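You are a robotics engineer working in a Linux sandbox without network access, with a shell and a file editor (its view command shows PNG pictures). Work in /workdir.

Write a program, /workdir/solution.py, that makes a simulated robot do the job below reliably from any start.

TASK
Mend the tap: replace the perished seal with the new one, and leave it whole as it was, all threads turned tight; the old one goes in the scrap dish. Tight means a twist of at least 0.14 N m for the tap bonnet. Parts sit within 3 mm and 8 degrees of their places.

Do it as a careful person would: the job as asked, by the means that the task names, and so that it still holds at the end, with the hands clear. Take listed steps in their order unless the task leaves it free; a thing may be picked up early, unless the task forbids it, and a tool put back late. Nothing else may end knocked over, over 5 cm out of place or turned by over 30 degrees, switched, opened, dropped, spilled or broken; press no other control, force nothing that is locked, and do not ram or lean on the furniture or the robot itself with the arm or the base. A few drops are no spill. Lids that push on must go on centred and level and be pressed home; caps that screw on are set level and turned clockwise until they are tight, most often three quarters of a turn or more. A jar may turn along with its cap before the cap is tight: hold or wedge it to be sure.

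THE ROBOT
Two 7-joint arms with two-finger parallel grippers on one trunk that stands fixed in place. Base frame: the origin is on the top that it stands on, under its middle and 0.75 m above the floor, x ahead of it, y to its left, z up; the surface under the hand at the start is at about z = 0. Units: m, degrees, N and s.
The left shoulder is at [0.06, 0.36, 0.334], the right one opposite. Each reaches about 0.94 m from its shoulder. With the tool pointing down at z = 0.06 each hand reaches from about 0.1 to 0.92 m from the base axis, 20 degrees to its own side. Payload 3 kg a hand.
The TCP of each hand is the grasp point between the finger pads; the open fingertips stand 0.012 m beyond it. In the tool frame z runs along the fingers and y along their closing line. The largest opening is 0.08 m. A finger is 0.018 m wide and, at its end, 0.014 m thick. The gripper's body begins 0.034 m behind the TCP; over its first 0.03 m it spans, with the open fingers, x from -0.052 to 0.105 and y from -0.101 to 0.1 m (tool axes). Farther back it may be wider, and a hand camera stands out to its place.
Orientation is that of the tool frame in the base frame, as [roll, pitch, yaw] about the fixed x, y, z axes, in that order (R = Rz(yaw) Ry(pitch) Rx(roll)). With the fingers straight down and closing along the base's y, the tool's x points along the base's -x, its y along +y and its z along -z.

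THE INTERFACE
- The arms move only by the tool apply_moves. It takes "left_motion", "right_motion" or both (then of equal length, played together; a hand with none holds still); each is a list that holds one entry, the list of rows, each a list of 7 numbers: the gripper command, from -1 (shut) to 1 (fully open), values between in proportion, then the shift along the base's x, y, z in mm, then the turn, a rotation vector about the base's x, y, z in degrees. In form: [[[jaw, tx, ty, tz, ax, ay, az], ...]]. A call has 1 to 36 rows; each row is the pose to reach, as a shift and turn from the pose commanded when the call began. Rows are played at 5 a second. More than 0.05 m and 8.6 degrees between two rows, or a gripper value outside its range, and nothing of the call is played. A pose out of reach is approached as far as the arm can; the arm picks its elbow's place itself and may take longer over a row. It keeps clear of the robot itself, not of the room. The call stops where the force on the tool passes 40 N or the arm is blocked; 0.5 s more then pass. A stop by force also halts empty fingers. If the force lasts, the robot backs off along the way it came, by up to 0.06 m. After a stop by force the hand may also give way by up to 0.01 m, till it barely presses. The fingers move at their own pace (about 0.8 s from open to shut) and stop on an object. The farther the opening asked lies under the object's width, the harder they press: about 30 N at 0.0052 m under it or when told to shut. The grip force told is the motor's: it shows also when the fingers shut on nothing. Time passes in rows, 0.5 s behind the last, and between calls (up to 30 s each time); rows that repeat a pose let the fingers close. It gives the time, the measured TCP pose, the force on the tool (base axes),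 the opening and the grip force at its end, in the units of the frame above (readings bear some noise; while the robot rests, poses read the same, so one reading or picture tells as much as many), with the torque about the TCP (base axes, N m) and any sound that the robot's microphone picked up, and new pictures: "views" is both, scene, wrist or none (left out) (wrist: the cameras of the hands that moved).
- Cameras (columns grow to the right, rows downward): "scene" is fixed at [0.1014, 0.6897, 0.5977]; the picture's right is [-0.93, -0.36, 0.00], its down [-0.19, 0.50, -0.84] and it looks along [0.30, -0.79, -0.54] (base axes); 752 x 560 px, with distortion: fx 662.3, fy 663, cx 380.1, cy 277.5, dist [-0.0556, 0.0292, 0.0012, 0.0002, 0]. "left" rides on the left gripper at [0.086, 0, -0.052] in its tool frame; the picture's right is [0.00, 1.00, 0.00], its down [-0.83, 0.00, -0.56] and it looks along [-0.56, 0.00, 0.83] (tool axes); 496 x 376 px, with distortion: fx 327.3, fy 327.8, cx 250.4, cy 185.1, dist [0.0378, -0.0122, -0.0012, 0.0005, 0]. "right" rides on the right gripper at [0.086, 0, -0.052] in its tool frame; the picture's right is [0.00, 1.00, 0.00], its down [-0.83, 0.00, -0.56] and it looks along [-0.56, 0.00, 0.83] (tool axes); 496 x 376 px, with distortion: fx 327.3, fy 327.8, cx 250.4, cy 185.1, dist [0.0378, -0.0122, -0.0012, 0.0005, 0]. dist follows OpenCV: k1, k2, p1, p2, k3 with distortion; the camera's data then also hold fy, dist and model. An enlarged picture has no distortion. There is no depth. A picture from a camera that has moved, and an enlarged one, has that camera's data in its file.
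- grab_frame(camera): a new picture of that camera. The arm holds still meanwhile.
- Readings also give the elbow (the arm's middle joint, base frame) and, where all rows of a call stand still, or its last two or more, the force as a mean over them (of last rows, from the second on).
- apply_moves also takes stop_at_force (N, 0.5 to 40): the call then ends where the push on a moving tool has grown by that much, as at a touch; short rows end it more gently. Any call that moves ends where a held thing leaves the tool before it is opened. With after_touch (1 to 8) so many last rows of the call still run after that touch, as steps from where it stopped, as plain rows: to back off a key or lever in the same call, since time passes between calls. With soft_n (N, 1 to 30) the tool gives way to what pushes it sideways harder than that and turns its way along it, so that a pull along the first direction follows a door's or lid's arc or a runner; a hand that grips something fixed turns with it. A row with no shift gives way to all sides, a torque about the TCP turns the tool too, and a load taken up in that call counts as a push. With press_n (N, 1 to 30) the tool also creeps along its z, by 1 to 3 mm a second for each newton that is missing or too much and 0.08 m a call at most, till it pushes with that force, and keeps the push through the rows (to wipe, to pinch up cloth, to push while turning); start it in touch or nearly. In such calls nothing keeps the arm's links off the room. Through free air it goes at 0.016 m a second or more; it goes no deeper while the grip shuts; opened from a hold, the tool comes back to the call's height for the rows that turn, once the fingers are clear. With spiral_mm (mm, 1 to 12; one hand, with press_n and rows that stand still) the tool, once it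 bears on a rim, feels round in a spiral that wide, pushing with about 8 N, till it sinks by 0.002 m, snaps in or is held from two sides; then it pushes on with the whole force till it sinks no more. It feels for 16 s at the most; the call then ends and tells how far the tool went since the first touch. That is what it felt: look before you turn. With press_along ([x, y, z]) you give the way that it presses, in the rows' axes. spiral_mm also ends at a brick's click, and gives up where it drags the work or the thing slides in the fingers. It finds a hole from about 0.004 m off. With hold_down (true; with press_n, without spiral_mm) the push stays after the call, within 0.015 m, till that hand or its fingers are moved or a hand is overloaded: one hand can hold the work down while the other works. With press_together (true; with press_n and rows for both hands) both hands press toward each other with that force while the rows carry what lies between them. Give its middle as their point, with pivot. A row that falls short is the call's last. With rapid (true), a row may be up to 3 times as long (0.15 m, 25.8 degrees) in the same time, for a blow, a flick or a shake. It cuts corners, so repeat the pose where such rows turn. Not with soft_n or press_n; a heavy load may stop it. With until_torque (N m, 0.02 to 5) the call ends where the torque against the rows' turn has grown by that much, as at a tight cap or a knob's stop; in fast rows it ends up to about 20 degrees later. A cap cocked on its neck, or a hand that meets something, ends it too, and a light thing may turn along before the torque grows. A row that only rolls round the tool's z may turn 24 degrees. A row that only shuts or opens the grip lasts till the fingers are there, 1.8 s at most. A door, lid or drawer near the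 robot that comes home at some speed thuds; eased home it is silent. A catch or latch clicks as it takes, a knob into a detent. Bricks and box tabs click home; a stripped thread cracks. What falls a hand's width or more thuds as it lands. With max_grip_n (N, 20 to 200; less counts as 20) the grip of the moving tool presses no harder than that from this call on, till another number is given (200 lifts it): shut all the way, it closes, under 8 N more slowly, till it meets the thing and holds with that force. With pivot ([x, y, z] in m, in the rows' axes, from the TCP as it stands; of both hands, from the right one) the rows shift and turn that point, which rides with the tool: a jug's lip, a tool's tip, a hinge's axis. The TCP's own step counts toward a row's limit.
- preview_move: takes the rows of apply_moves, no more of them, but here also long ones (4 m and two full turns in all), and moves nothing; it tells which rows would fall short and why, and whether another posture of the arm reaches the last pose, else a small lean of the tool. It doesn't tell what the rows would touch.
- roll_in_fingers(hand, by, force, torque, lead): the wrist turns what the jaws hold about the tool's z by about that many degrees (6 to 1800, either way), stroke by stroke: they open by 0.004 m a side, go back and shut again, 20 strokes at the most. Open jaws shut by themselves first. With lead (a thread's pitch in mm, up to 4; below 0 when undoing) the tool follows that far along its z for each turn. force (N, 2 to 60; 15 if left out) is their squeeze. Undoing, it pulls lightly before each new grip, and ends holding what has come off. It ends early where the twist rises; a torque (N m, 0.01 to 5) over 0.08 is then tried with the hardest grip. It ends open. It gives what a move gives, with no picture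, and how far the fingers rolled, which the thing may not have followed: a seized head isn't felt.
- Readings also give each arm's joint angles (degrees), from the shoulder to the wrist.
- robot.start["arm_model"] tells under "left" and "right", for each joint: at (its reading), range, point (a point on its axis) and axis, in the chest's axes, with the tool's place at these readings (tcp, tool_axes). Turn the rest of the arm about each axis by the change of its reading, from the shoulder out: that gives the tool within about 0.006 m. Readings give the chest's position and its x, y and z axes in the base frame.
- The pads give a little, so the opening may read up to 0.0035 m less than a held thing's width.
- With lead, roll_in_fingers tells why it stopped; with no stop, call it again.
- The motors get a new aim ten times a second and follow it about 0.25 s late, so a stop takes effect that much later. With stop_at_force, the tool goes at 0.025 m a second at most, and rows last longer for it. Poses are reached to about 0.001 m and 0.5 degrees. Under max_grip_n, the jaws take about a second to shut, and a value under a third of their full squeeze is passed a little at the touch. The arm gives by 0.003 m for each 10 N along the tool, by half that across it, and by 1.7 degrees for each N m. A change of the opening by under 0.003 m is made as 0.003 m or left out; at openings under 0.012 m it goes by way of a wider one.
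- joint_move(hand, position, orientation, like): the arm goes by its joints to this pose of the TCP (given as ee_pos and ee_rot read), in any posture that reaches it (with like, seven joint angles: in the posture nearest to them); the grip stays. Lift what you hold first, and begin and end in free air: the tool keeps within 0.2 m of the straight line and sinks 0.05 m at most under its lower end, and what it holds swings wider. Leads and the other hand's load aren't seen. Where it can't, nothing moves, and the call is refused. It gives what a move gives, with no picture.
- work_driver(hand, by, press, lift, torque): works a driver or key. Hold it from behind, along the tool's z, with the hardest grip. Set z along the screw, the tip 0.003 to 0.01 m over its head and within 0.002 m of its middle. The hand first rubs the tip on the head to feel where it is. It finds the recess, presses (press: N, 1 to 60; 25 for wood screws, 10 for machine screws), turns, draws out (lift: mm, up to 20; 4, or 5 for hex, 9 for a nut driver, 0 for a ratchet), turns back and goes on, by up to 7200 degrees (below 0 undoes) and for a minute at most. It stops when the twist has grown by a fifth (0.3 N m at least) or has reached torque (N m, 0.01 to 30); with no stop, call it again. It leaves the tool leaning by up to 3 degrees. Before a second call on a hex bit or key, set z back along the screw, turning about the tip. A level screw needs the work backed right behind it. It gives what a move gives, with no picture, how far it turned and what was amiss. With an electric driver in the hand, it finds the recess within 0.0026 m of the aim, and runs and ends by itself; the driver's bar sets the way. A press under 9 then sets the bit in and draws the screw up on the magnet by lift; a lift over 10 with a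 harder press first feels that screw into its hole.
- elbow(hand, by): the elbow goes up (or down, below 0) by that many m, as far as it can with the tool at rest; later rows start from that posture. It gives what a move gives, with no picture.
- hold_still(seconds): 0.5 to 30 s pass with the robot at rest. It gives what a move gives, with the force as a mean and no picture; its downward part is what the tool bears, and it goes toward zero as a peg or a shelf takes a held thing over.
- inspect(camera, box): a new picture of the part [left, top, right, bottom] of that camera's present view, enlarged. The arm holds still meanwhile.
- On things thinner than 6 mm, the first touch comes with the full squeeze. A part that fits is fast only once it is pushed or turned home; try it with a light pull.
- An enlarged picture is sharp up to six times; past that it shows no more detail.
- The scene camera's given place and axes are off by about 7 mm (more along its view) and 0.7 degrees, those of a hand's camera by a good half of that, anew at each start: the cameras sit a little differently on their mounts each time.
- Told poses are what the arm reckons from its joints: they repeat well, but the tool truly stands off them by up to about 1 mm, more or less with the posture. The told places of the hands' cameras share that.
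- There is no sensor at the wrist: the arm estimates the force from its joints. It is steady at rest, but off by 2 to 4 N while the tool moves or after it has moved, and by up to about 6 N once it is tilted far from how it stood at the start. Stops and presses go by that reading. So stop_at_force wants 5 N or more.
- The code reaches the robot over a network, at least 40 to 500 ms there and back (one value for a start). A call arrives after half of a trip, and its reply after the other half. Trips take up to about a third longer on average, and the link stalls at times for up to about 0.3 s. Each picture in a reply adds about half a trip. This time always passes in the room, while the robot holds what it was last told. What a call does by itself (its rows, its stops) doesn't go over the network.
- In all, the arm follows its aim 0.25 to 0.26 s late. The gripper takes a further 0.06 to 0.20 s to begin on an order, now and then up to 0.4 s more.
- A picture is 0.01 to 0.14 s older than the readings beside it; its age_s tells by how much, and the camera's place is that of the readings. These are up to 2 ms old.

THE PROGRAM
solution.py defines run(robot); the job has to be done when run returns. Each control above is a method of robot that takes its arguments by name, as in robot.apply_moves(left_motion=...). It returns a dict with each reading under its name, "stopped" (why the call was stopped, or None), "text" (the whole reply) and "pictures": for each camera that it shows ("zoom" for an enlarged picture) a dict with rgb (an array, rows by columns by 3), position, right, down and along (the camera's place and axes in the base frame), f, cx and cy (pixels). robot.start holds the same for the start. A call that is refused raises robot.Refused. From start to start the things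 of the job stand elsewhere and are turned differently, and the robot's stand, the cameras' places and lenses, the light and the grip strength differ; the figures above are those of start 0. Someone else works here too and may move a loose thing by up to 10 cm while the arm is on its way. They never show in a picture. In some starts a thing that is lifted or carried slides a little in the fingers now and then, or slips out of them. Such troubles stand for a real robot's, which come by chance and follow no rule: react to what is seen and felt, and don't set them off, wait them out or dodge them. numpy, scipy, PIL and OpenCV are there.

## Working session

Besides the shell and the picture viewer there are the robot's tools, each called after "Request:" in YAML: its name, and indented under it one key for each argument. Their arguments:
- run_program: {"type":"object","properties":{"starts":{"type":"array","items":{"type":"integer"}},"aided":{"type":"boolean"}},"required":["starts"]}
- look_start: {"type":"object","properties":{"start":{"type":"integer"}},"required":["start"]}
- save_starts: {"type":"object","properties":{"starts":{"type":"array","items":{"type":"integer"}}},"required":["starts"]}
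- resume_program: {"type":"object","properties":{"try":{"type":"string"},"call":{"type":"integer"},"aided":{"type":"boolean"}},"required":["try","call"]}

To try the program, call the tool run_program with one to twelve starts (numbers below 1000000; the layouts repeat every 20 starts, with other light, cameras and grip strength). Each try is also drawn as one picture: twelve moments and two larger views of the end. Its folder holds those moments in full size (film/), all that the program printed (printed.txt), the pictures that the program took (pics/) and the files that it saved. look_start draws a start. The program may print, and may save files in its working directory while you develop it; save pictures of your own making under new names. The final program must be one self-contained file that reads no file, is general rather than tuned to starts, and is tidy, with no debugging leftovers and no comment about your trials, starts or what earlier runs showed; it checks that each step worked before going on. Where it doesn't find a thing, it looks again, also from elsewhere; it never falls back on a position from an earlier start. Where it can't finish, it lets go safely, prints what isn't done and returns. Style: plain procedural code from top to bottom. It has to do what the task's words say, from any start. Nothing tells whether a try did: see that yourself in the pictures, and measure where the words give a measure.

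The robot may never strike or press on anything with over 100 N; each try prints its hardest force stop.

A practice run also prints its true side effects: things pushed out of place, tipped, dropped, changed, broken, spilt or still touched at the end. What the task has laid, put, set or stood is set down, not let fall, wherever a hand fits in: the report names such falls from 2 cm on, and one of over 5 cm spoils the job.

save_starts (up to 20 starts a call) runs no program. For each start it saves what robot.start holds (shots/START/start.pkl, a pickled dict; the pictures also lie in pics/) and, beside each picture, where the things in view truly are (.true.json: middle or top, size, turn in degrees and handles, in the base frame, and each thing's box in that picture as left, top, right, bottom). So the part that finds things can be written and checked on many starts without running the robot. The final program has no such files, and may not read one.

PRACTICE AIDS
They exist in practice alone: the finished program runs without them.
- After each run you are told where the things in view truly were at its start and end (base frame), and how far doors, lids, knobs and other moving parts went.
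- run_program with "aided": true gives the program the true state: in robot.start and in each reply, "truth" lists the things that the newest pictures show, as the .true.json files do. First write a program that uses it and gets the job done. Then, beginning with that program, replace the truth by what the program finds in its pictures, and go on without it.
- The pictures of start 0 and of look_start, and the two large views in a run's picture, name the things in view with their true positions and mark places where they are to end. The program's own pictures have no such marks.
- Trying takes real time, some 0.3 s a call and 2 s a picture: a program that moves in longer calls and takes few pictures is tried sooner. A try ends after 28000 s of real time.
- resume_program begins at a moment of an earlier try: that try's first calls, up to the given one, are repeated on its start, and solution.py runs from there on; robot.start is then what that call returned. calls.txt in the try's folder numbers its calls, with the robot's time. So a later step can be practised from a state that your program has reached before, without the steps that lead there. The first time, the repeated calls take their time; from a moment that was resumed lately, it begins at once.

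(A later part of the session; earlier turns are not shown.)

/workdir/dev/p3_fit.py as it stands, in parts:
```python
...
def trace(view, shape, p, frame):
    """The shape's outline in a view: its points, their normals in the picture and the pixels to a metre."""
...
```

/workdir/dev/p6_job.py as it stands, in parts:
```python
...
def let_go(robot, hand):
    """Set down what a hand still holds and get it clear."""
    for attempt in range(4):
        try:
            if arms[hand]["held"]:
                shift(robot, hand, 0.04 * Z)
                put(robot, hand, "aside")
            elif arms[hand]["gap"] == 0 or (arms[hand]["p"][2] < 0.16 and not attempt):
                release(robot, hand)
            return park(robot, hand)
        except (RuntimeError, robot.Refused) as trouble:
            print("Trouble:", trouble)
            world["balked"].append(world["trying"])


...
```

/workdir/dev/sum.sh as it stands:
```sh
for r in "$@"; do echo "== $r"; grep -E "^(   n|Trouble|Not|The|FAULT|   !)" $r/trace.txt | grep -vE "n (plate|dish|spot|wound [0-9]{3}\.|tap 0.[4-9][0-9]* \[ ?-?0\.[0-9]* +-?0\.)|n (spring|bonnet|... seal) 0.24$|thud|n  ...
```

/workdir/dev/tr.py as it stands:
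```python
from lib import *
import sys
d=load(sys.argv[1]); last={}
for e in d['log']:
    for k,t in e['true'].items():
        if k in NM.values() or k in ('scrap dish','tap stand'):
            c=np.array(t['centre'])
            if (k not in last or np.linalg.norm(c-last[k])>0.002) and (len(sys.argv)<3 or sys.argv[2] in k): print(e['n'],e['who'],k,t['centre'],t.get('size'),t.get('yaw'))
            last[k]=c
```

Request:
run_program:
  starts: [2004,2005,2007,2008,2009,2010,2012,2017,2018,2019,2002,2006]
  aided: true

```text
start 2004: the program ran to its end; ended at 451 s after 196 calls; force stops 0; side effects: none; picture: runs/048_start2004/film.png
truly, at the start (base frame, m): tap stand middle [0.379, -0.061, 0.049], turned -75.0 degrees; new seal middle [0.204, -0.172, 0.023], turned 28.0 degrees; tap bonnet middle [0.372, -0.063, 0.117], turned -75.0 degrees; tap scrap top [0.31, 0.126, 0.009], turned -88.0 degrees; tap leaflet middle [0.617, -0.232, 0.133], turned -88.0 degrees; scrap dish middle [0.31, 0.126, 0.016], turned -88.0 degrees; tap kit tray middle [0.361, -0.042, 0.007], turned -88.0 degrees
truly, at the end (base frame, m): tap stand middle [0.38, -0.061, 0.049], turned -75.0 degrees; new seal middle [0.373, -0.063, 0.098], turned 30.0 degrees; tap spring middle [0.373, -0.063, 0.098], turned -87.0 degrees; tap bonnet middle [0.372, -0.063, 0.117], turned -76.0 degrees; perished seal middle [0.309, 0.128, 0.032], turned -75.0 degrees; tap scrap top [0.31, 0.126, 0.009], turned -88.0 degrees
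Trouble: the fingers did not close on the spring
The tap is mended.
real s 567 cpu 22

start 2005: the program ran to its end; ended at 364 s after 169 calls; force stops 0; side effects: none; picture: runs/048_start2005/film.png
truly, at the start (base frame, m): tap stand middle [0.333, -0.021, 0.049], turned -105.0 degrees; new seal middle [0.188, -0.037, 0.023], turned -108.0 degrees; tap bonnet middle [0.325, -0.019, 0.117], turned -105.0 degrees; tap scrap top [0.263, 0.14, 0.009], turned -86.0 degrees; tap leaflet middle [0.577, 0.058, 0.133], turned -91.0 degrees
truly, at the end (base frame, m): tap stand middle [0.332, -0.021, 0.049], turned -105.0 degrees; new seal middle [0.325, -0.018, 0.098], turned -106.0 degrees; tap spring middle [0.324, -0.018, 0.098], turned -120.0 degrees; tap bonnet middle [0.325, -0.019, 0.117], turned -105.0 degrees; perished seal middle [0.263, 0.141, 0.032], turned -105.0 degrees; tap scrap top [0.263, 0.14, 0.009], turned -86.0 degrees
The tap is mended.
real s 479 cpu 14

start 2007: the program ran to its end; ended at 397 s after 169 calls; force stops 0; side effects: none; picture: runs/048_start2007/film.png
truly, at the start (base frame, m): tap stand middle [0.28, -0.03, 0.049], turned -99.0 degrees; new seal middle [0.207, -0.131, 0.028], turned 32.0 degrees; tap bonnet middle [0.273, -0.028, 0.117], turned -99.0 degrees; tap scrap top [0.254, 0.147, 0.009], turned -96.0 degrees; tap leaflet middle [0.559, -0.076, 0.133], turned -89.0 degrees
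truly, at the end (base frame, m): tap stand middle [0.28, -0.03, 0.049], turned -99.0 degrees; new seal middle [0.273, -0.028, 0.098], turned 32.0 degrees; tap bonnet middle [0.272, -0.028, 0.117], turned -102.0 degrees
The tap is mended.
real s 503 cpu 15

start 2008: the program ran to its end; ended at 351 s after 167 calls; force stops 0; side effects: none; picture: runs/048_start2008/film.png
truly, at the start (base frame, m): tap stand middle [0.308, -0.007, 0.049], turned -106.0 degrees; new seal middle [0.231, -0.213, 0.028], turned -160.0 degrees; tap bonnet middle [0.301, -0.005, 0.117], turned -106.0 degrees; tap scrap top [0.294, 0.14, 0.009], turned -92.0 degrees; tap leaflet middle [0.61, -0.038, 0.133], turned -84.0 degrees
truly, at the end (base frame, m): tap stand middle [0.308, -0.007, 0.049], turned -106.0 degrees; tap spring middle [0.301, -0.005, 0.098], turned -46.0 degrees; tap bonnet middle [0.301, -0.005, 0.117], turned -108.0 degrees; perished seal middle [0.294, 0.138, 0.032], turned -75.0 degrees; tap scrap top [0.294, 0.14, 0.009], turned -92.0 degrees
The tap is mended.
real s 459 cpu 13

start 2009: the program ran to its end; ended at 393 s after 168 calls; force stops 0; side effects: none; picture: runs/048_start2009/film.png
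truly, at the start (base frame, m): tap stand middle [0.375, -0.043, 0.049], turned -90.0 degrees; new seal middle [0.27, -0.087, 0.028], turned 172.0 degrees; tap bonnet middle [0.367, -0.043, 0.117], turned -90.0 degrees; tap scrap top [0.272, 0.107, 0.009], turned -84.0 degrees; tap leaflet middle [0.614, 0.015, 0.133], turned -87.0 degrees
truly, at the end (base frame, m): tap stand middle [0.375, -0.043, 0.049], turned -90.0 degrees; new seal middle [0.367, -0.043, 0.098], turned 170.0 degrees; tap spring middle [0.367, -0.043, 0.098], turned -90.0 degrees; tap bonnet middle [0.367, -0.043, 0.117], turned -89.0 degrees; perished seal middle [0.273, 0.107, 0.032], turned -90.0 degrees; tap scrap top [0.272, 0.107, 0.009], turned -84.0 degrees
The tap is mended.
real s 501 cpu 13

start 2010: the program ran to its end; ended at 344 s after 168 calls; force stops 0; side effects: none; picture: runs/048_start2010/film.png
truly, at the start (base frame, m): tap stand middle [0.373, -0.009, 0.049], turned -85.0 degrees; new seal middle [0.339, -0.244, 0.028], turned 11.0 degrees; tap bonnet middle [0.366, -0.009, 0.117], turned -85.0 degrees; tap scrap top [0.298, 0.161, 0.009], turned -89.0 degrees; tap leaflet middle [0.621, 0.088, 0.133], turned -87.0 degrees; scrap dish middle [0.298, 0.161, 0.016], turned -89.0 degrees; tap kit tray middle [0.345, -0.009, 0.007], turned -89.0 degrees
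truly, at the end (base frame, m): tap stand middle [0.374, -0.009, 0.049], turned -85.0 degrees; new seal middle [0.366, -0.01, 0.098], turned 11.0 degrees; tap spring middle [0.366, -0.01, 0.098], turned -87.0 degrees; tap bonnet middle [0.366, -0.01, 0.117], turned -86.0 degrees; perished seal middle [0.296, 0.16, 0.032], turned -85.0 degrees; tap scrap top [0.298, 0.161, 0.009], turned -89.0 degrees
The tap is mended.
real s 491 cpu 14

start 2012: the program ran to its end; ended at 433 s after 190 calls; force stops 0; side effects: none; picture: runs/048_start2012/film.png
truly, at the start (base frame, m): tap stand middle [0.322, 0.09, 0.049], turned -82.0 degrees; new seal middle [0.218, 0.072, 0.028], turned -75.0 degrees; tap bonnet middle [0.314, 0.089, 0.117], turned -82.0 degrees; tap scrap top [0.234, 0.253, 0.009], turned -84.0 degrees; tap leaflet middle [0.564, 0.022, 0.133], turned -91.0 degrees; scrap dish middle [0.234, 0.253, 0.016], turned -84.0 degrees
truly, at the end (base frame, m): tap stand middle [0.322, 0.09, 0.049], turned -82.0 degrees; new seal middle [0.314, 0.089, 0.098], turned -75.0 degrees; tap spring middle [0.313, 0.088, 0.098], turned -125.0 degrees; tap bonnet middle [0.314, 0.089, 0.117], turned -82.0 degrees; perished seal middle [0.241, 0.231, 0.032], turned -21.0 degrees; tap scrap top [0.234, 0.253, 0.009], turned -84.0 degrees
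Trouble: the spring is not where it was
The tap is mended.
real s 559 cpu 20

start 2017: the program ran to its end; ended at 340 s after 166 calls; force stops 0; side effects: none; picture: runs/048_start2017/film.png
truly, at the start (base frame, m): tap stand middle [0.361, 0.079, 0.049], turned -81.0 degrees; new seal middle [0.293, -0.038, 0.028], turned -28.0 degrees; tap bonnet middle [0.354, 0.077, 0.117], turned -81.0 degrees; tap scrap top [0.302, 0.226, 0.009], turned -87.0 degrees; tap leaflet middle [0.618, 0.01, 0.133], turned -86.0 degrees; tap kit tray middle [0.357, 0.059, 0.007], turned -87.0 degrees; scrap dish middle [0.302, 0.226, 0.016], turned -87.0 degrees
truly, at the end (base frame, m): tap stand middle [0.361, 0.079, 0.049], turned -81.0 degrees; new seal middle [0.354, 0.078, 0.098], turned -30.0 degrees; tap bonnet middle [0.354, 0.077, 0.117], turned -80.0 degrees; perished seal middle [0.305, 0.228, 0.032], turned -51.0 degrees; tap scrap top [0.302, 0.226, 0.009], turned -87.0 degrees
The tap is mended.
real s 467 cpu 13

start 2018: the program ran to its end; ended at 354 s after 165 calls; force stops 0; side effects: none; picture: runs/048_start2018/film.png
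truly, at the start (base frame, m): tap stand middle [0.29, -0.137, 0.049], turned -112.0 degrees; new seal middle [0.181, -0.093, 0.028], turned 22.0 degrees; tap bonnet middle [0.284, -0.134, 0.117], turned -112.0 degrees; tap scrap top [0.211, 0.068, 0.009], turned -87.0 degrees; tap leaflet middle [0.514, -0.066, 0.133], turned -91.0 degrees; tap kit tray middle [0.265, -0.1, 0.007], turned -87.0 degrees; scrap dish middle [0.211, 0.068, 0.016], turned -87.0 degrees
truly, at the end (base frame, m): tap stand middle [0.291, -0.137, 0.049], turned -112.0 degrees; new seal middle [0.284, -0.134, 0.098], turned 23.0 degrees; tap bonnet middle [0.284, -0.134, 0.117], turned -114.0 degrees; perished seal middle [0.211, 0.047, 0.032], turned -96.0 degrees; tap scrap top [0.211, 0.068, 0.009], turned -87.0 degrees
The tap is mended.
real s 500 cpu 14

start 2019: the program ran to its end; ended at 470 s after 212 calls; force stops 0; side effects: none; picture: runs/048_start2019/film.png
truly, at the start (base frame, m): tap stand middle [0.322, -0.045, 0.049], turned -102.0 degrees; new seal middle [0.192, -0.042, 0.028], turned 139.0 degrees; tap bonnet middle [0.315, -0.043, 0.117], turned -102.0 degrees; tap scrap top [0.233, 0.155, 0.009], turned -85.0 degrees; tap leaflet middle [0.578, -0.042, 0.133], turned -89.0 degrees; tap kit tray middle [0.293, -0.01, 0.007], turned -85.0 degrees
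truly, at the end (base frame, m): tap stand middle [0.322, -0.045, 0.049], turned -102.0 degrees; new seal middle [0.315, -0.043, 0.098], turned 139.0 degrees; tap spring middle [0.315, -0.043, 0.098], turned 153.0 degrees; tap bonnet middle [0.315, -0.043, 0.117], turned -105.0 degrees; perished seal middle [0.232, 0.152, 0.032], turned -75.0 degrees; tap scrap top [0.233, 0.155, 0.009], turned -85.0 degrees
Trouble: the spring slipped out of the fingers
The tap is mended.
real s 625 cpu 34

start 2002: the program ran to its end; ended at 463 s after 185 calls; force stops 0; side effects: none; picture: runs/048_start2002/film.png
truly, at the start (base frame, m): tap stand middle [0.251, -0.014, 0.049], turned -77.0 degrees; new seal middle [0.198, -0.262, 0.028], turned 49.0 degrees; tap bonnet middle [0.243, -0.016, 0.117], turned -77.0 degrees; tap scrap top [0.163, 0.138, 0.009], turned -81.0 degrees; tap leaflet middle [0.525, -0.027, 0.133], turned -92.0 degrees
truly, at the end (base frame, m): tap stand middle [0.25, -0.014, 0.049], turned -77.0 degrees; new seal middle [0.244, -0.016, 0.098], turned 135.0 degrees; tap bonnet middle [0.243, -0.016, 0.117], turned -77.0 degrees; perished seal middle [0.162, 0.138, 0.032], turned -60.0 degrees; tap scrap top [0.163, 0.138, 0.009], turned -81.0 degrees
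The tap is mended.
real s 573 cpu 18

start 2006: the program ran to its end; ended at 377 s after 168 calls; force stops 0; side effects: none; picture: runs/048_start2006/film.png
truly, at the start (base frame, m): tap stand middle [0.394, 0.096, 0.049], turned -77.0 degrees; new seal middle [0.293, -0.109, 0.028], turned -154.0 degrees; tap bonnet middle [0.386, 0.095, 0.117], turned -77.0 degrees; tap scrap top [0.32, 0.255, 0.009], turned -91.0 degrees; tap leaflet middle [0.619, 0.017, 0.133], turned -90.0 degrees; scrap dish middle [0.32, 0.255, 0.016], turned -91.0 degrees; tap kit tray middle [0.362, 0.084, 0.007], turned -91.0 degrees
truly, at the end (base frame, m): tap stand middle [0.394, 0.096, 0.049], turned -77.0 degrees; new seal middle [0.387, 0.095, 0.098], turned -154.0 degrees; tap bonnet middle [0.386, 0.095, 0.117], turned -77.0 degrees; perished seal middle [0.317, 0.257, 0.032], turned -107.0 degrees; tap scrap top [0.32, 0.255, 0.009], turned -91.0 degrees
The tap is mended.
real s 522 cpu 13
```

View /workdir/runs/048_start2007/film.png

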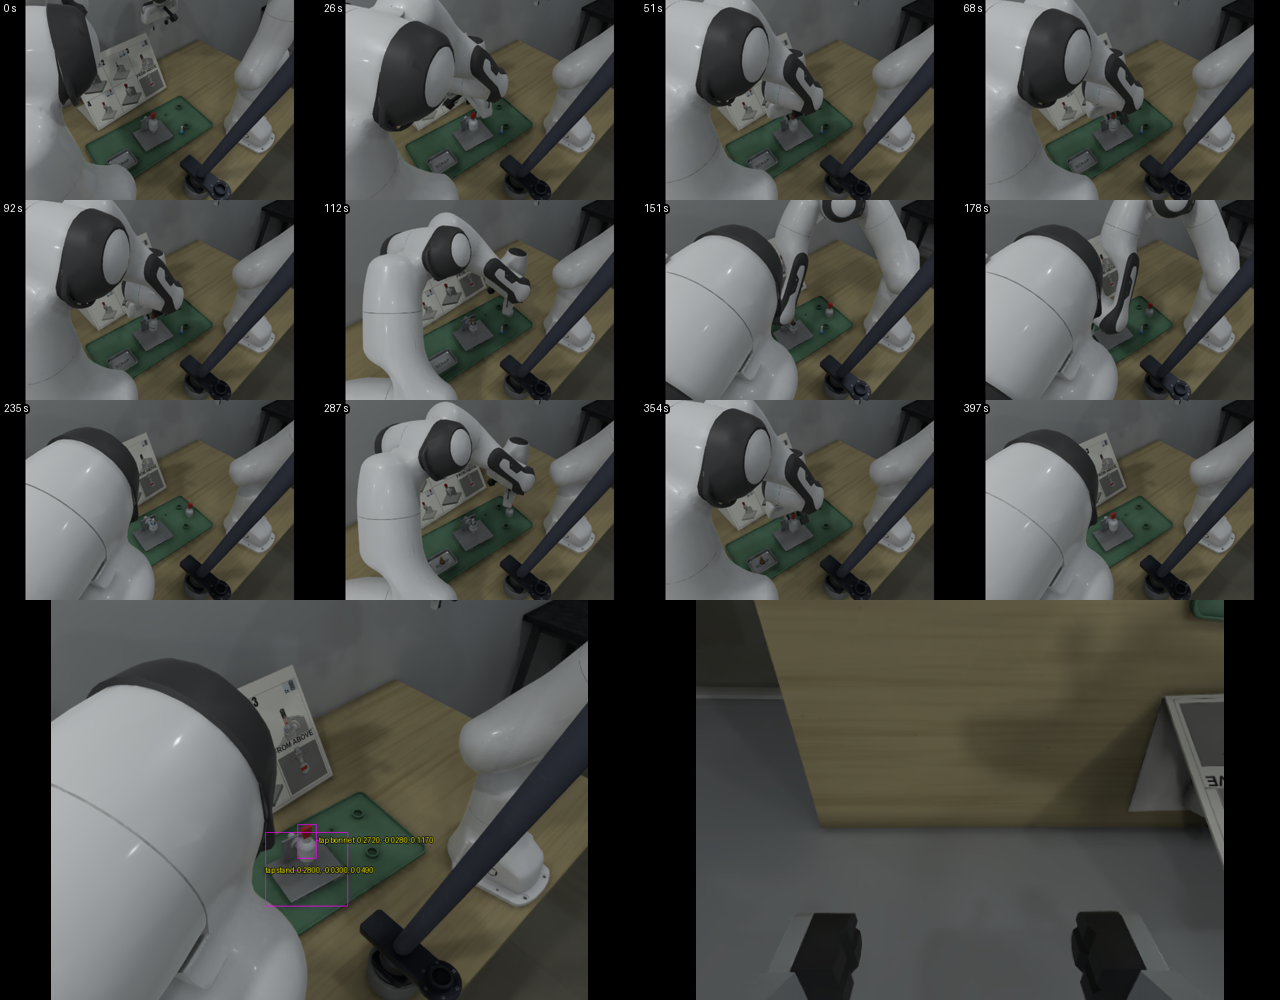

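```bash
cd /workdir; cat > dev/margins.py <<'E'
import sys,re,glob,collections,numpy as np
D=collections.defaultdict(list)
for pat in sys.argv[1:]:
  for f in glob.glob(f'/workdir/runs/{pat}*/trace.txt'):
    r=f.split('/')[-2].replace('_start',':')
    for l in open(f):
        m=re.match(r'   n ([a-z ]+?) ([-\d.]+)(.*)',l)
        if not m: continue
        k,v,rest=m[1],float(m[2]),re.findall(r'-?\d+\.?\d*',m[3])
        if k=='seated' and rest: D['seal colour'].append((round(v+float(rest[0]),2),r)); D['seal rim'].append((float(rest[1]),r))
        elif k=='wound':
            D['twist tight' if v>1080 else 'twist free'].append((float(rest[0]),r))
            if v>1080: D['wound'].append((v,r))
        elif k=='insert': D['insert z'].append((float(rest[-1]),r))
        else: D[k].append((v,r))
for k,v in D.items():
    v.sort(); print(k,len(v),'low',*[f'{a}@{b}' for a,b in v[:3]],'| med',v[len(v)//2][0],'| high',*[f'{a}@{b}' for a,b in v[-3:]])
E
python dev/margins.py 047 048; tail -n 6 runs/048_start2007/trace.txt | cut -c1-190; grep "park l" runs/048_start2007/trace.txt | cut -c1-200; cd dev; python tr.py 048_start2007 perished | tail -2
```

```text
plate 57 low 0.62@047:1011 0.62@047:1021 0.63@047:1021 | med 0.68 | high 0.75@048:2008 0.76@047:1063 0.78@048:2004
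dish 81 low 0.46@047:1033 0.48@047:1075 0.49@047:1094 | med 0.66 | high 0.73@048:2002 0.73@048:2002 0.73@048:2018
tap 243 low 0.39@047:40 0.41@047:1066 0.42@047:1063 | med 0.54 | high 0.69@048:2009 0.69@048:2009 0.7@048:2006
hold 107 low 0.37@047:1056 0.39@047:1075 0.4@047:1034 | med 0.47 | high 0.58@047:1051 0.58@048:2010 0.6@048:2012
spot 76 low 0.0@047:1011 0.0@047:1033 0.0@047:1033 | med 0.83 | high 1.0@048:2012 1.0@048:2017 1.0@048:2019
bonnet 53 low 0.54@048:2017 0.55@047:1034 0.55@047:1075 | med 0.6 | high 0.64@048:2018 0.65@047:1051 0.65@047:1051
seated 50 low 0.0404@048:2019 0.05@047:1011 0.3@047:1033 | med 0.59 | high 0.87@047:1023 0.88@047:1021 0.91@048:2004
spring 73 low 0.24@047:1011 0.24@047:1011 0.24@047:1075 | med 0.68 | high 0.71@048:2004 0.71@048:2005 0.71@048:2006
seal colour 49 low 0.5@047:1011 0.5@047:1023 0.5@047:1023 | med 0.62 | high 1.71@048:2006 1.71@048:2007 1.71@048:2012
seal rim 49 low 0.0@047:1011 0.0@047:1021 0.0@047:1023 | med 0.0 | high 0.12@048:2017 0.12@048:2018 0.12@048:2019
stem 49 low 0.41@047:1023 0.43@047:1023 0.46@048:2007 | med 0.57 | high 0.63@048:2012 0.64@048:2008 0.65@048:2004
old seal 24 low 0.55@047:1094 0.56@047:1075 0.56@048:2008 | med 0.63 | high 0.73@047:1021 0.76@047:1056 0.78@048:2012
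new seal 26 low 0.59@048:2002 0.59@048:2005 0.6@048:2017 | med 0.7 | high 0.73@047:1034 0.73@047:1051 0.73@047:1075
insert z 82 low -1.0@047:1063 -1.0@048:2017 -0.8@047:1094 | med 0.3 | high 9.66@047:1034 13.0@047:1066 30.9@048:2012
twist free 96 low -0.22@048:2008 -0.18@047:1056 -0.09@048:2018 | med -0.02 | high 0.06@047:1056 0.08@047:40 0.28@048:2002
twist tight 24 low 0.31@048:2009 0.32@048:2004 0.32@048:2018 | med 0.43 | high 0.5@048:2010 0.5@048:2012 0.53@048:2002
wound 24 low 1084.7@048:2012 1084.8@047:1056 1084.8@048:2005 | med 1085.1 | high 1085.3@047:40 1085.3@048:2010 1085.5@047:1094
#166 388s bring/put/release/shift/go l [0.2718, -0.0277, 0.1862] [-179.8, -0.1, 74.3] F [-1.2, 0.3, -0.2] Tz -0.18 o 0.0365 0.0 j [29, -4, 33, 148, 4, 36, -47] 
#167 390s bring/look_at/travel l [0.2717, -0.0279, 0.1871] [-179.9, -0.1, 74.3] F [-1.3, 0.0, 0.4] Tz -0.11 o 0.0603 0.1 j [29, -5, 33, 148, 4, 37, -47] 
#168 bring/look_at/is_seated/zoom inspect left
   n tap 0.58 [-0.19 -0.58]
#169 396s let_go/park l [0.4002, 0.5601, 0.4198] [-180.0, 0.0, 179.9] F [0.3, -0.9, 0.5] Tz 0.09 o 0.0603 0.0 j [-19, -30, -9, 135, -5, 75, -26] 
The tap is mended.
#57 125s bring/look_at/travel/park l [0.3995, 0.56, 0.4202] [-179.9, 0.1, 179.8] F [-2.1, 0.0, 0.6] Tz 0.06 o 0.0597 0.0 j [-25, -30, -5, 135, -2, 75, -28] 
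#103 235s bring/look_at/travel/park l [0.4001, 0.5604, 0.42] [-179.9, 0.0, -179.9] F [1.3, -1.8, 1.3] Tz -0.15 o 0.06 0.0 j [-21, -30, -8, 135, -4, 75, -27] 
#169 396s let_go/park l [0.4002, 0.5601, 0.4198] [-180.0, 0.0, 179.9] F [0.3, -0.9, 0.5] Tz 0.09 o 0.0603 0.0 j [-19, -30, -9, 135, -5, 75, -26] 
81 bring/put/set_down/go perished seal [0.257, 0.145, 0.044] [0.02, 0.02, 0.046] -83.0
82 bring/put/set_down/go perished seal [0.257, 0.146, 0.032] [0.02, 0.02, 0.046] -83.0
```

```bash
cd /workdir; W=1300 sh dev/sum.sh runs/048_start2012 runs/048_start2002 runs/048_start2019 | cut -c1-1300; grep -B6 -A3 "n wound.* 0.28" runs/048_start2002/trace.txt | sed -E 's/bring\///' | cut -c1-190; grep -B5 -A3 "n insert.*30.9" runs/048_start2012/trace.txt | cut -c1-190; grep -A3 "n insert.* 13\." runs/047_start1066/trace.txt | cut -c1-190
```

```text
== runs/048_start2012
tap 0.53 [3.79 0.86]|hold 0.4 [-0.24 -0.03 -0.88]|set [ 0.2 -0.2 0.1]|bonnet 0.55|seated 0.71|set [0.2 0.5 0.4]|spring 0.67|seated 1.0 0.71 0.12|stem 0.57|hold 0.6 [-0. -0. -0.2]|set [ 0.5 -0.26 0. ]|old seal 0.78|new seal 0.67|hold 0.51 [0. 0. 0.6]|insert 0 0 [-0.3 -0.23 0.1 ]|seated 0.0 0.58 0.0|stem 0.63|Trouble: the spring is not where it was|spring 0.69|spring 0.65|insert 0 0 [ 0.34 -0.08 30.9 ]|insert 1.5 0 [-0.11 0.32 -0.6 ]|tap 0.56 [0.81 1.17]|seated 0.49|bonnet 0.61|hold 0.47 [-0.32 0.04 -0.39]|insert 0 0 [-0.3 -0. 0.39]|wound 1084.7 0.5|The tap is mended.|

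== runs/048_start2002
hold 0.44 [-0.22 0.19 -0.41]|set [-0.2 -0. 0.1]|bonnet 0.59|seated 0.76|set [0.2 0.5 0.1]|spring 0.71|seated 1.0 0.67 0.12|stem 0.63|hold 0.55 [ 0. -0. -1.]|set [ 0.19 0.54 -0.2 ]|old seal 0.58|new seal 0.62|set [0.2 0.2 0.1]|new seal 0.59|new seal 0.64|hold 0.47 [-0. -0. -1.]|insert 0 0 [ 0.14 -0.41 -0.1 ]|seated 0.0 0.58 0.0|stem 0.57|spring 0.71|insert 0 0 [ 0.1 0.07 -0.5 ]|seated 0.5|bonnet 0.6|hold 0.47 [ 0.42 0.13 -0.29]|insert 0 0 [-0.42 -0. 0.19]|wound 1024.5 -0.02|wound 1085.0 0.53|The tap is mended.|

== runs/048_start2019
tap 0.55 [0.2 1.64]|hold 0.56 [-0.09 -0.2 19.12]|set [ 0.2 -0.1 19.4]|bonnet 0.59|seated 0.76|set [-0.2 -0. -0.3]|spring 0.7|seated 1.0 0.62 0.12|stem 0.6|hold 0.51 [ 0. -0. 0.6]|set [ 0.5 -0.2 0.6]|old seal 0.58|new seal 0.71|hold 0.47 [-0. 0. -0.2]|insert 0 0 [-0.32 -0.11 -0.2 ]|seated 0.0 0.54 0.0|stem 0.59|spring 0.7|Trouble: the spring slipped out of the fingers|seated 0.0404|spring 0.59|spring 0.6|set [ 0.38 0.33 -0.05]|spring 0.69|insert 0 0 [ 0.51 0.28 -0.8 ]|seated 0.5|bonnet 0.58|hold 0.45 [ 0.11 0.02 -0.61]|tap 0.55 [-1.03 -1.24]|insert 0 0 [-0.21 0.27 0.31]|wound 1084.9 0.48|The tap is mended.|

#154 394s put/screw_down/regrip/go l [0.2438, -0.0155, 0.145] [179.7, 0.2, 161.0] F [0.4, 0.0, 0.3] Tz 0.04 o 0.0356 0.1 j [4, -2, 61, 153, 4, 28, 42] 
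#155 397s put/screw_down/regrip/jaws l [0.2437, -0.0157, 0.1448] [179.9, -0.2, 161.0] F [1.5, -1.0, 0.2] Tz -0.06 o 0.0088 20.5 j [4, -2, 61, 153, 4, 28, 42] 
#156 398s put/screw_down/holds_fast/shift/go l [0.2436, -0.0157, 0.1448] [-180.0, -0.2, 161.0] F [1.8, -1.4, 0.5] Tz -0.01 o 0.0088 20.6 j [4, -2, 61, 153, 4, 28, 42] STOP
#157 400s put/screw_down/holds_fast/go l [0.2436, -0.0157, 0.1448] [-180.0, -0.2, 161.0] F [1.7, -1.5, 0.4] Tz -0.01 o 0.0088 20.4 j [4, -2, 61, 153, 4, 28, 42] 
#158 402s put/screw_down/wind/roll l [0.2429, -0.0155, 0.1436] [-179.8, -0.1, -19.6] F [-2.4, 0.9, 2.2] Tz 0.37 o 0.0088 20.2 j [14, -2, 50, 153, 2, 28, -137] 
#159 404s put/screw_down/ungrip/jaws l [0.2442, -0.0159, 0.1437] [-179.8, -0.1, -19.2] F [0.6, 0.3, -0.1] Tz 0.09 o 0.0356 0.0 j [14, -1, 50, 153, 2, 28, -136] 
   n wound 484.1 0.28
#160 407s put/screw_down/regrip/roll l [0.2441, -0.0152, 0.144] [179.9, 0.1, 161.0] F [0.2, -0.4, 0.7] Tz 0.17 o 0.0356 0.2 j [12, -2, 53, 153, 2, 28, 43] 
#161 408s put/screw_down/regrip/go l [0.2441, -0.0153, 0.1439] [179.9, 0.1, 160.6] F [0.2, -0.1, 0.5] Tz 0.13 o 0.0356 0.1 j [12, -2, 53, 153, 2, 28, 43] 
#162 411s put/screw_down/regrip/jaws l [0.2438, -0.0157, 0.1446] [179.9, -0.2, 160.7] F [0.5, 0.4, 1.0] Tz 0.22 o 0.0088 19.5 j [12, -2, 53, 153, 3, 28, 42] 
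#123 272s bring/put/travel r [0.314, 0.0888, 0.1874] [179.8, -0.1, -120.0] F [1.0, -0.9, -0.2] Tz 0.12 o 0.013 33.4 j [-52, -18, 113, 132, 25, 43, -18] 
#124 bring/put/insert/zoom inspect right
   n tap 0.58 [ 0.31 -0.09]
#125 274s bring/put/insert/go r [0.3146, 0.0893, 0.1489] [179.8, -0.1, -120.0] F [1.3, -0.3, -1.4] Tz 0.33 o 0.013 32.9 j [-59, -24, 120, 132, 33, 40, -23] 
#126 278s bring/put/insert/go r [0.3149, 0.0889, 0.1389] [179.8, -0.1, -120.0] F [1.6, -1.6, -0.6] Tz 0.03 o 0.013 33.3 j [-60, -25, 122, 132, 35, 39, -24] STOP
   n insert 0 0 [ 0.34 -0.08 30.9 ]
#127 280s bring/put/insert/shift/go r [0.3147, 0.0892, 0.1708] [179.8, -0.1, -120.0] F [0.5, -0.2, 1.8] Tz -0.09 o 0.013 32.9 j [-55, -21, 116, 132, 29, 42, -20] 
#128 282s bring/put/insert/go r [0.3142, 0.0878, 0.1489] [179.8, -0.1, -120.0] F [1.7, 0.2, 0.0] Tz 0.22 o 0.013 33.4 j [-58, -24, 120, 133, 33, 40, -23] 
#129 290s bring/put/insert/go r [0.3137, 0.088, 0.1074] [179.8, -0.1, -120.0] F [0.7, -0.8, 1.4] Tz 0.12 o 0.013 33.3 j [-64, -29, 127, 132, 41, 37, -28] STOP
   n insert 0 0 [ 0.5  -0.31 13.  ]
#98 229s bring/put/insert l [0.3861, 0.095, 0.1079] [179.9, 0.3, 180.0] F [-3.4, 1.3, 3.3] Tz 0.02 o 0.0061 22.3 j [-10, 8, 46, 152, -16, 23, 51] STOP
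   ! ['the left tool went since the first touch: [-0.0004, 0.0007, -0.0128]', 'stopped in row 3 (left hand): it sank and bears again, or is held from two sides; the commanded pose is now the
   n spiral [ 0.1   0.19 -0.1 ]
```

```bash
cd /workdir; sed -i 's/except (RuntimeError, robot.Refused) as trouble:/except (RuntimeError, ValueError, cv2.error, robot.Refused) as trouble:/' dev/p6_job.py; python final.py; python -m py_compile solution.py; diff dev/clean_040.py solution.py; cp solution.py dev/clean_049.py; grep -nE "truth|open\(|note\(|pickle" solution.py
```

```text
unused set() undefined set() lines 1471 longest 120
418,419c418,420
<     """Correct the camera's mount so that it shows the fingers where they are."""
<     arm = arms[view["hand"]]
---
>     """Correct the camera's mount so that it shows the fingers where they are.
>     The first search sees only the edges of what is about as dark as the pads."""
>     arm, light = arms[view["hand"]], view["rgb"].max(2, keepdims=True)
421,422c422,424
<     steps = np.linspace(-0.009, 0.009, 19)
<     first = match_edges(view, fingers, arm["p"], arm["frame"], lattice(steps, steps, steps))[1]
---
>     dark = {**view, "rgb": np.minimum(light, 2.2 * np.quantile(light[-len(light) // 6:], 0.15)).repeat(3, 2)}
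>     across, along = np.linspace(-0.012, 0.012, 25), np.linspace(-0.017, 0.017, 35)
>     first = match_edges(dark, fingers, arm["p"], arm["frame"], lattice(across, across, along) @ view["axes"].T)[1]
424c426
<     if found > 0.45:
---
>     if found > 0.3:
551c553
< NECK = lathe([(0, -0.6), (17.6, -0.6), (17.6, 5.5), (13.5, 5.5), (13.5, 17.4), (10.5, 17.4), (10.5, 11)],
---
> NECK = lathe([(0, -9.8), (17.2, -9.8), (17.6, 5.5), (13.5, 5.5), (13.4, 17.5), (11.3, 18.3), (10.5, 16.7), (10.5, 11)],
702c704
<     if score < 0.36:
---
>     if score < 0.37:
1363a1366
>             set_tap(carried(held, p, frame)[0])
1414c1417
<         except (RuntimeError, robot.Refused) as trouble:
---
>         except (RuntimeError, ValueError, cv2.error, robot.Refused) as trouble:
1451c1454
<         except (RuntimeError, robot.Refused) as trouble:
---
>         except (RuntimeError, ValueError, cv2.error, robot.Refused) as trouble:
```

Request:
run_program:
  starts: [3000,3001,3002,3003,3004,3005,3006,3007,3008,3009]

```text
start 3000: the program ran to its end; ended at 435 s after 178 calls; force stops 0; side effects: none; picture: runs/049_start3000/film.png
truly, at the start (base frame, m): tap stand middle [0.346, -0.018, 0.049], turned -97.0 degrees; new seal middle [0.263, -0.203, 0.028], turned -134.0 degrees; tap bonnet middle [0.339, -0.017, 0.117], turned -97.0 degrees; tap scrap top [0.306, 0.179, 0.009], turned -89.0 degrees; tap leaflet middle [0.598, -0.063, 0.133], turned -91.0 degrees; scrap dish middle [0.306, 0.179, 0.016], turned -89.0 degrees; tap kit tray middle [0.354, 0.01, 0.007], turned -89.0 degrees
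truly, at the end (base frame, m): tap stand middle [0.346, -0.018, 0.049], turned -97.0 degrees; new seal middle [0.339, -0.016, 0.098], turned -135.0 degrees; tap spring middle [0.339, -0.017, 0.098], turned -143.0 degrees; tap bonnet middle [0.339, -0.017, 0.117], turned -98.0 degrees; perished seal middle [0.304, 0.176, 0.032], turned -97.0 degrees; tap scrap top [0.306, 0.179, 0.009], turned -89.0 degrees
The tap is mended.

start 3001: the program ran to its end; ended at 404 s after 177 calls; force stops 0; side effects: none; picture: runs/049_start3001/film.png
truly, at the start (base frame, m): tap stand middle [0.317, 0.051, 0.049], turned -86.0 degrees; new seal middle [0.254, -0.139, 0.028], turned 76.0 degrees; tap bonnet middle [0.309, 0.05, 0.117], turned -86.0 degrees; tap scrap top [0.261, 0.265, 0.009], turned -88.0 degrees; tap leaflet middle [0.571, 0.03, 0.133], turned -93.0 degrees; scrap dish middle [0.261, 0.265, 0.016], turned -88.0 degrees; tap kit tray middle [0.311, 0.097, 0.007], turned -88.0 degrees
truly, at the end (base frame, m): tap stand middle [0.317, 0.051, 0.049], turned -86.0 degrees; new seal middle [0.31, 0.05, 0.098], turned 75.0 degrees; tap bonnet middle [0.309, 0.05, 0.117], turned -101.0 degrees; perished seal middle [0.263, 0.246, 0.032], turned -115.0 degrees; tap scrap top [0.261, 0.266, 0.009], turned -88.0 degrees
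The tap is mended.

start 3002: the program ran to its end; ended at 474 s after 193 calls; force stops 0; side effects: none; picture: runs/049_start3002/film.png
truly, at the start (base frame, m): tap stand middle [0.251, -0.014, 0.049], turned -77.0 degrees; new seal middle [0.198, -0.262, 0.028], turned 49.0 degrees; tap bonnet middle [0.243, -0.016, 0.117], turned -77.0 degrees; tap scrap top [0.163, 0.138, 0.009], turned -81.0 degrees; tap leaflet middle [0.525, -0.027, 0.133], turned -92.0 degrees; tap kit tray middle [0.234, -0.022, 0.007], turned -81.0 degrees
truly, at the end (base frame, m): tap stand middle [0.25, -0.014, 0.049], turned -77.0 degrees; new seal middle [0.244, -0.016, 0.098], turned 125.0 degrees; tap bonnet middle [0.243, -0.016, 0.117], turned -78.0 degrees; perished seal middle [0.163, 0.139, 0.032], turned -60.0 degrees; tap scrap top [0.163, 0.138, 0.009], turned -81.0 degrees
The tap is mended.

start 3003: the program ran to its end; ended at 419 s after 179 calls; force stops 0; side effects: none; picture: runs/049_start3003/film.png
truly, at the start (base frame, m): tap stand middle [0.234, 0.003, 0.049], turned -99.0 degrees; new seal middle [0.156, -0.141, 0.028], turned -98.0 degrees; tap bonnet middle [0.227, 0.004, 0.117], turned -99.0 degrees; tap scrap top [0.192, 0.2, 0.009], turned -89.0 degrees; tap leaflet middle [0.523, 0.041, 0.133], turned -89.0 degrees
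truly, at the end (base frame, m): tap stand middle [0.234, 0.003, 0.049], turned -99.0 degrees; new seal middle [0.226, 0.005, 0.098], turned -98.0 degrees; tap bonnet middle [0.226, 0.004, 0.117], turned -100.0 degrees; perished seal middle [0.191, 0.179, 0.032], turned -69.0 degrees; tap scrap top [0.192, 0.2, 0.009], turned -89.0 degrees
The tap is mended.

start 3004: the program ran to its end; ended at 396 s after 170 calls; force stops 0; side effects: none; picture: runs/049_start3004/film.png
truly, at the start (base frame, m): tap stand middle [0.379, -0.061, 0.049], turned -75.0 degrees; new seal middle [0.204, -0.172, 0.023], turned 28.0 degrees; tap bonnet middle [0.372, -0.063, 0.117], turned -75.0 degrees; tap scrap top [0.31, 0.126, 0.009], turned -88.0 degrees; tap leaflet middle [0.617, -0.231, 0.133], turned -88.0 degrees; scrap dish middle [0.31, 0.126, 0.016], turned -88.0 degrees; tap kit tray middle [0.361, -0.042, 0.007], turned -88.0 degrees
truly, at the end (base frame, m): tap stand middle [0.379, -0.061, 0.049], turned -75.0 degrees; tap spring middle [0.373, -0.063, 0.098], turned -90.0 degrees; tap bonnet middle [0.372, -0.063, 0.117], turned -75.0 degrees; perished seal middle [0.309, 0.126, 0.032], turned -75.0 degrees; tap scrap top [0.31, 0.126, 0.009], turned -88.0 degrees
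The tap is mended.

start 3005: the program ran to its end; ended at 411 s after 170 calls; force stops 0; side effects: none; picture: runs/049_start3005/film.png
truly, at the start (base frame, m): tap stand middle [0.333, -0.021, 0.049], turned -105.0 degrees; new seal middle [0.188, -0.037, 0.023], turned -108.0 degrees; tap bonnet middle [0.325, -0.019, 0.117], turned -105.0 degrees; tap scrap top [0.263, 0.14, 0.009], turned -86.0 degrees; tap leaflet middle [0.577, 0.058, 0.133], turned -91.0 degrees; tap kit tray middle [0.319, -0.027, 0.007], turned -86.0 degrees; scrap dish middle [0.263, 0.14, 0.016], turned -86.0 degrees
truly, at the end (base frame, m): tap stand middle [0.333, -0.02, 0.049], turned -105.0 degrees; tap spring middle [0.326, -0.018, 0.098], turned -120.0 degrees; tap bonnet middle [0.326, -0.018, 0.117], turned -108.0 degrees; perished seal middle [0.26, 0.141, 0.032], turned -106.0 degrees; tap scrap top [0.264, 0.14, 0.009], turned -86.0 degrees
The tap is mended.

start 3006: the program ran to its end; ended at 351 s after 168 calls; force stops 0; side effects: none; picture: runs/049_start3006/film.png
truly, at the start (base frame, m): tap stand middle [0.394, 0.096, 0.049], turned -77.0 degrees; new seal middle [0.293, -0.109, 0.028], turned -154.0 degrees; tap bonnet middle [0.386, 0.095, 0.117], turned -77.0 degrees; tap scrap top [0.32, 0.255, 0.009], turned -91.0 degrees; tap leaflet middle [0.619, 0.017, 0.133], turned -90.0 degrees; scrap dish middle [0.32, 0.255, 0.016], turned -91.0 degrees
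truly, at the end (base frame, m): tap stand middle [0.393, 0.097, 0.049], turned -77.0 degrees; new seal middle [0.385, 0.095, 0.098], turned -154.0 degrees; tap bonnet middle [0.386, 0.095, 0.117], turned -79.0 degrees; perished seal middle [0.32, 0.257, 0.032], turned -107.0 degrees; tap scrap top [0.32, 0.255, 0.009], turned -91.0 degrees
The tap is mended.

start 3007: the program ran to its end; ended at 408 s after 171 calls; force stops 0; side effects: none; picture: runs/049_start3007/film.png
truly, at the start (base frame, m): tap stand middle [0.28, -0.03, 0.049], turned -99.0 degrees; new seal middle [0.207, -0.131, 0.028], turned 32.0 degrees; tap bonnet middle [0.273, -0.028, 0.117], turned -99.0 degrees; tap scrap top [0.254, 0.147, 0.009], turned -96.0 degrees; tap leaflet middle [0.559, -0.076, 0.133], turned -89.0 degrees; scrap dish middle [0.254, 0.147, 0.016], turned -96.0 degrees; tap kit tray middle [0.282, -0.027, 0.007], turned -96.0 degrees
truly, at the end (base frame, m): tap stand middle [0.28, -0.029, 0.049], turned -99.0 degrees; tap bonnet middle [0.272, -0.027, 0.117], turned -102.0 degrees; perished seal middle [0.252, 0.145, 0.032], turned -83.0 degrees; tap scrap top [0.254, 0.147, 0.009], turned -96.0 degrees
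The tap is mended.

start 3008: the program ran to its end; ended at 372 s after 167 calls; force stops 0; side effects: none; picture: runs/049_start3008/film.png
truly, at the start (base frame, m): tap stand middle [0.308, -0.007, 0.049], turned -106.0 degrees; new seal middle [0.231, -0.213, 0.028], turned -160.0 degrees; tap bonnet middle [0.301, -0.005, 0.117], turned -106.0 degrees; tap scrap top [0.294, 0.14, 0.009], turned -92.0 degrees; tap leaflet middle [0.61, -0.038, 0.133], turned -84.0 degrees; scrap dish middle [0.294, 0.14, 0.016], turned -92.0 degrees; tap kit tray middle [0.333, -0.032, 0.007], turned -92.0 degrees
truly, at the end (base frame, m): tap stand middle [0.308, -0.007, 0.049], turned -106.0 degrees; tap spring middle [0.301, -0.005, 0.098], turned -134.0 degrees; tap bonnet middle [0.301, -0.005, 0.117], turned -107.0 degrees; tap scrap top [0.294, 0.14, 0.009], turned -92.0 degrees
The tap is mended.

start 3009: the program ran to its end; ended at 399 s after 184 calls; force stops 0; side effects: none; picture: runs/049_start3009/film.png
truly, at the start (base frame, m): tap stand middle [0.375, -0.043, 0.049], turned -90.0 degrees; new seal middle [0.27, -0.087, 0.028], turned 172.0 degrees; tap bonnet middle [0.367, -0.043, 0.117], turned -90.0 degrees; tap scrap top [0.272, 0.107, 0.009], turned -84.0 degrees; tap leaflet middle [0.614, 0.015, 0.133], turned -87.0 degrees; scrap dish middle [0.272, 0.107, 0.016], turned -84.0 degrees
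truly, at the end (base frame, m): tap stand middle [0.373, -0.042, 0.049], turned -88.0 degrees; tap spring middle [0.365, -0.042, 0.098], turned -88.0 degrees; tap bonnet middle [0.365, -0.042, 0.117], turned -89.0 degrees; perished seal middle [0.273, 0.108, 0.032], turned -90.0 degrees; tap scrap top [0.272, 0.107, 0.009], turned -84.0 degrees
The tap is mended.
```

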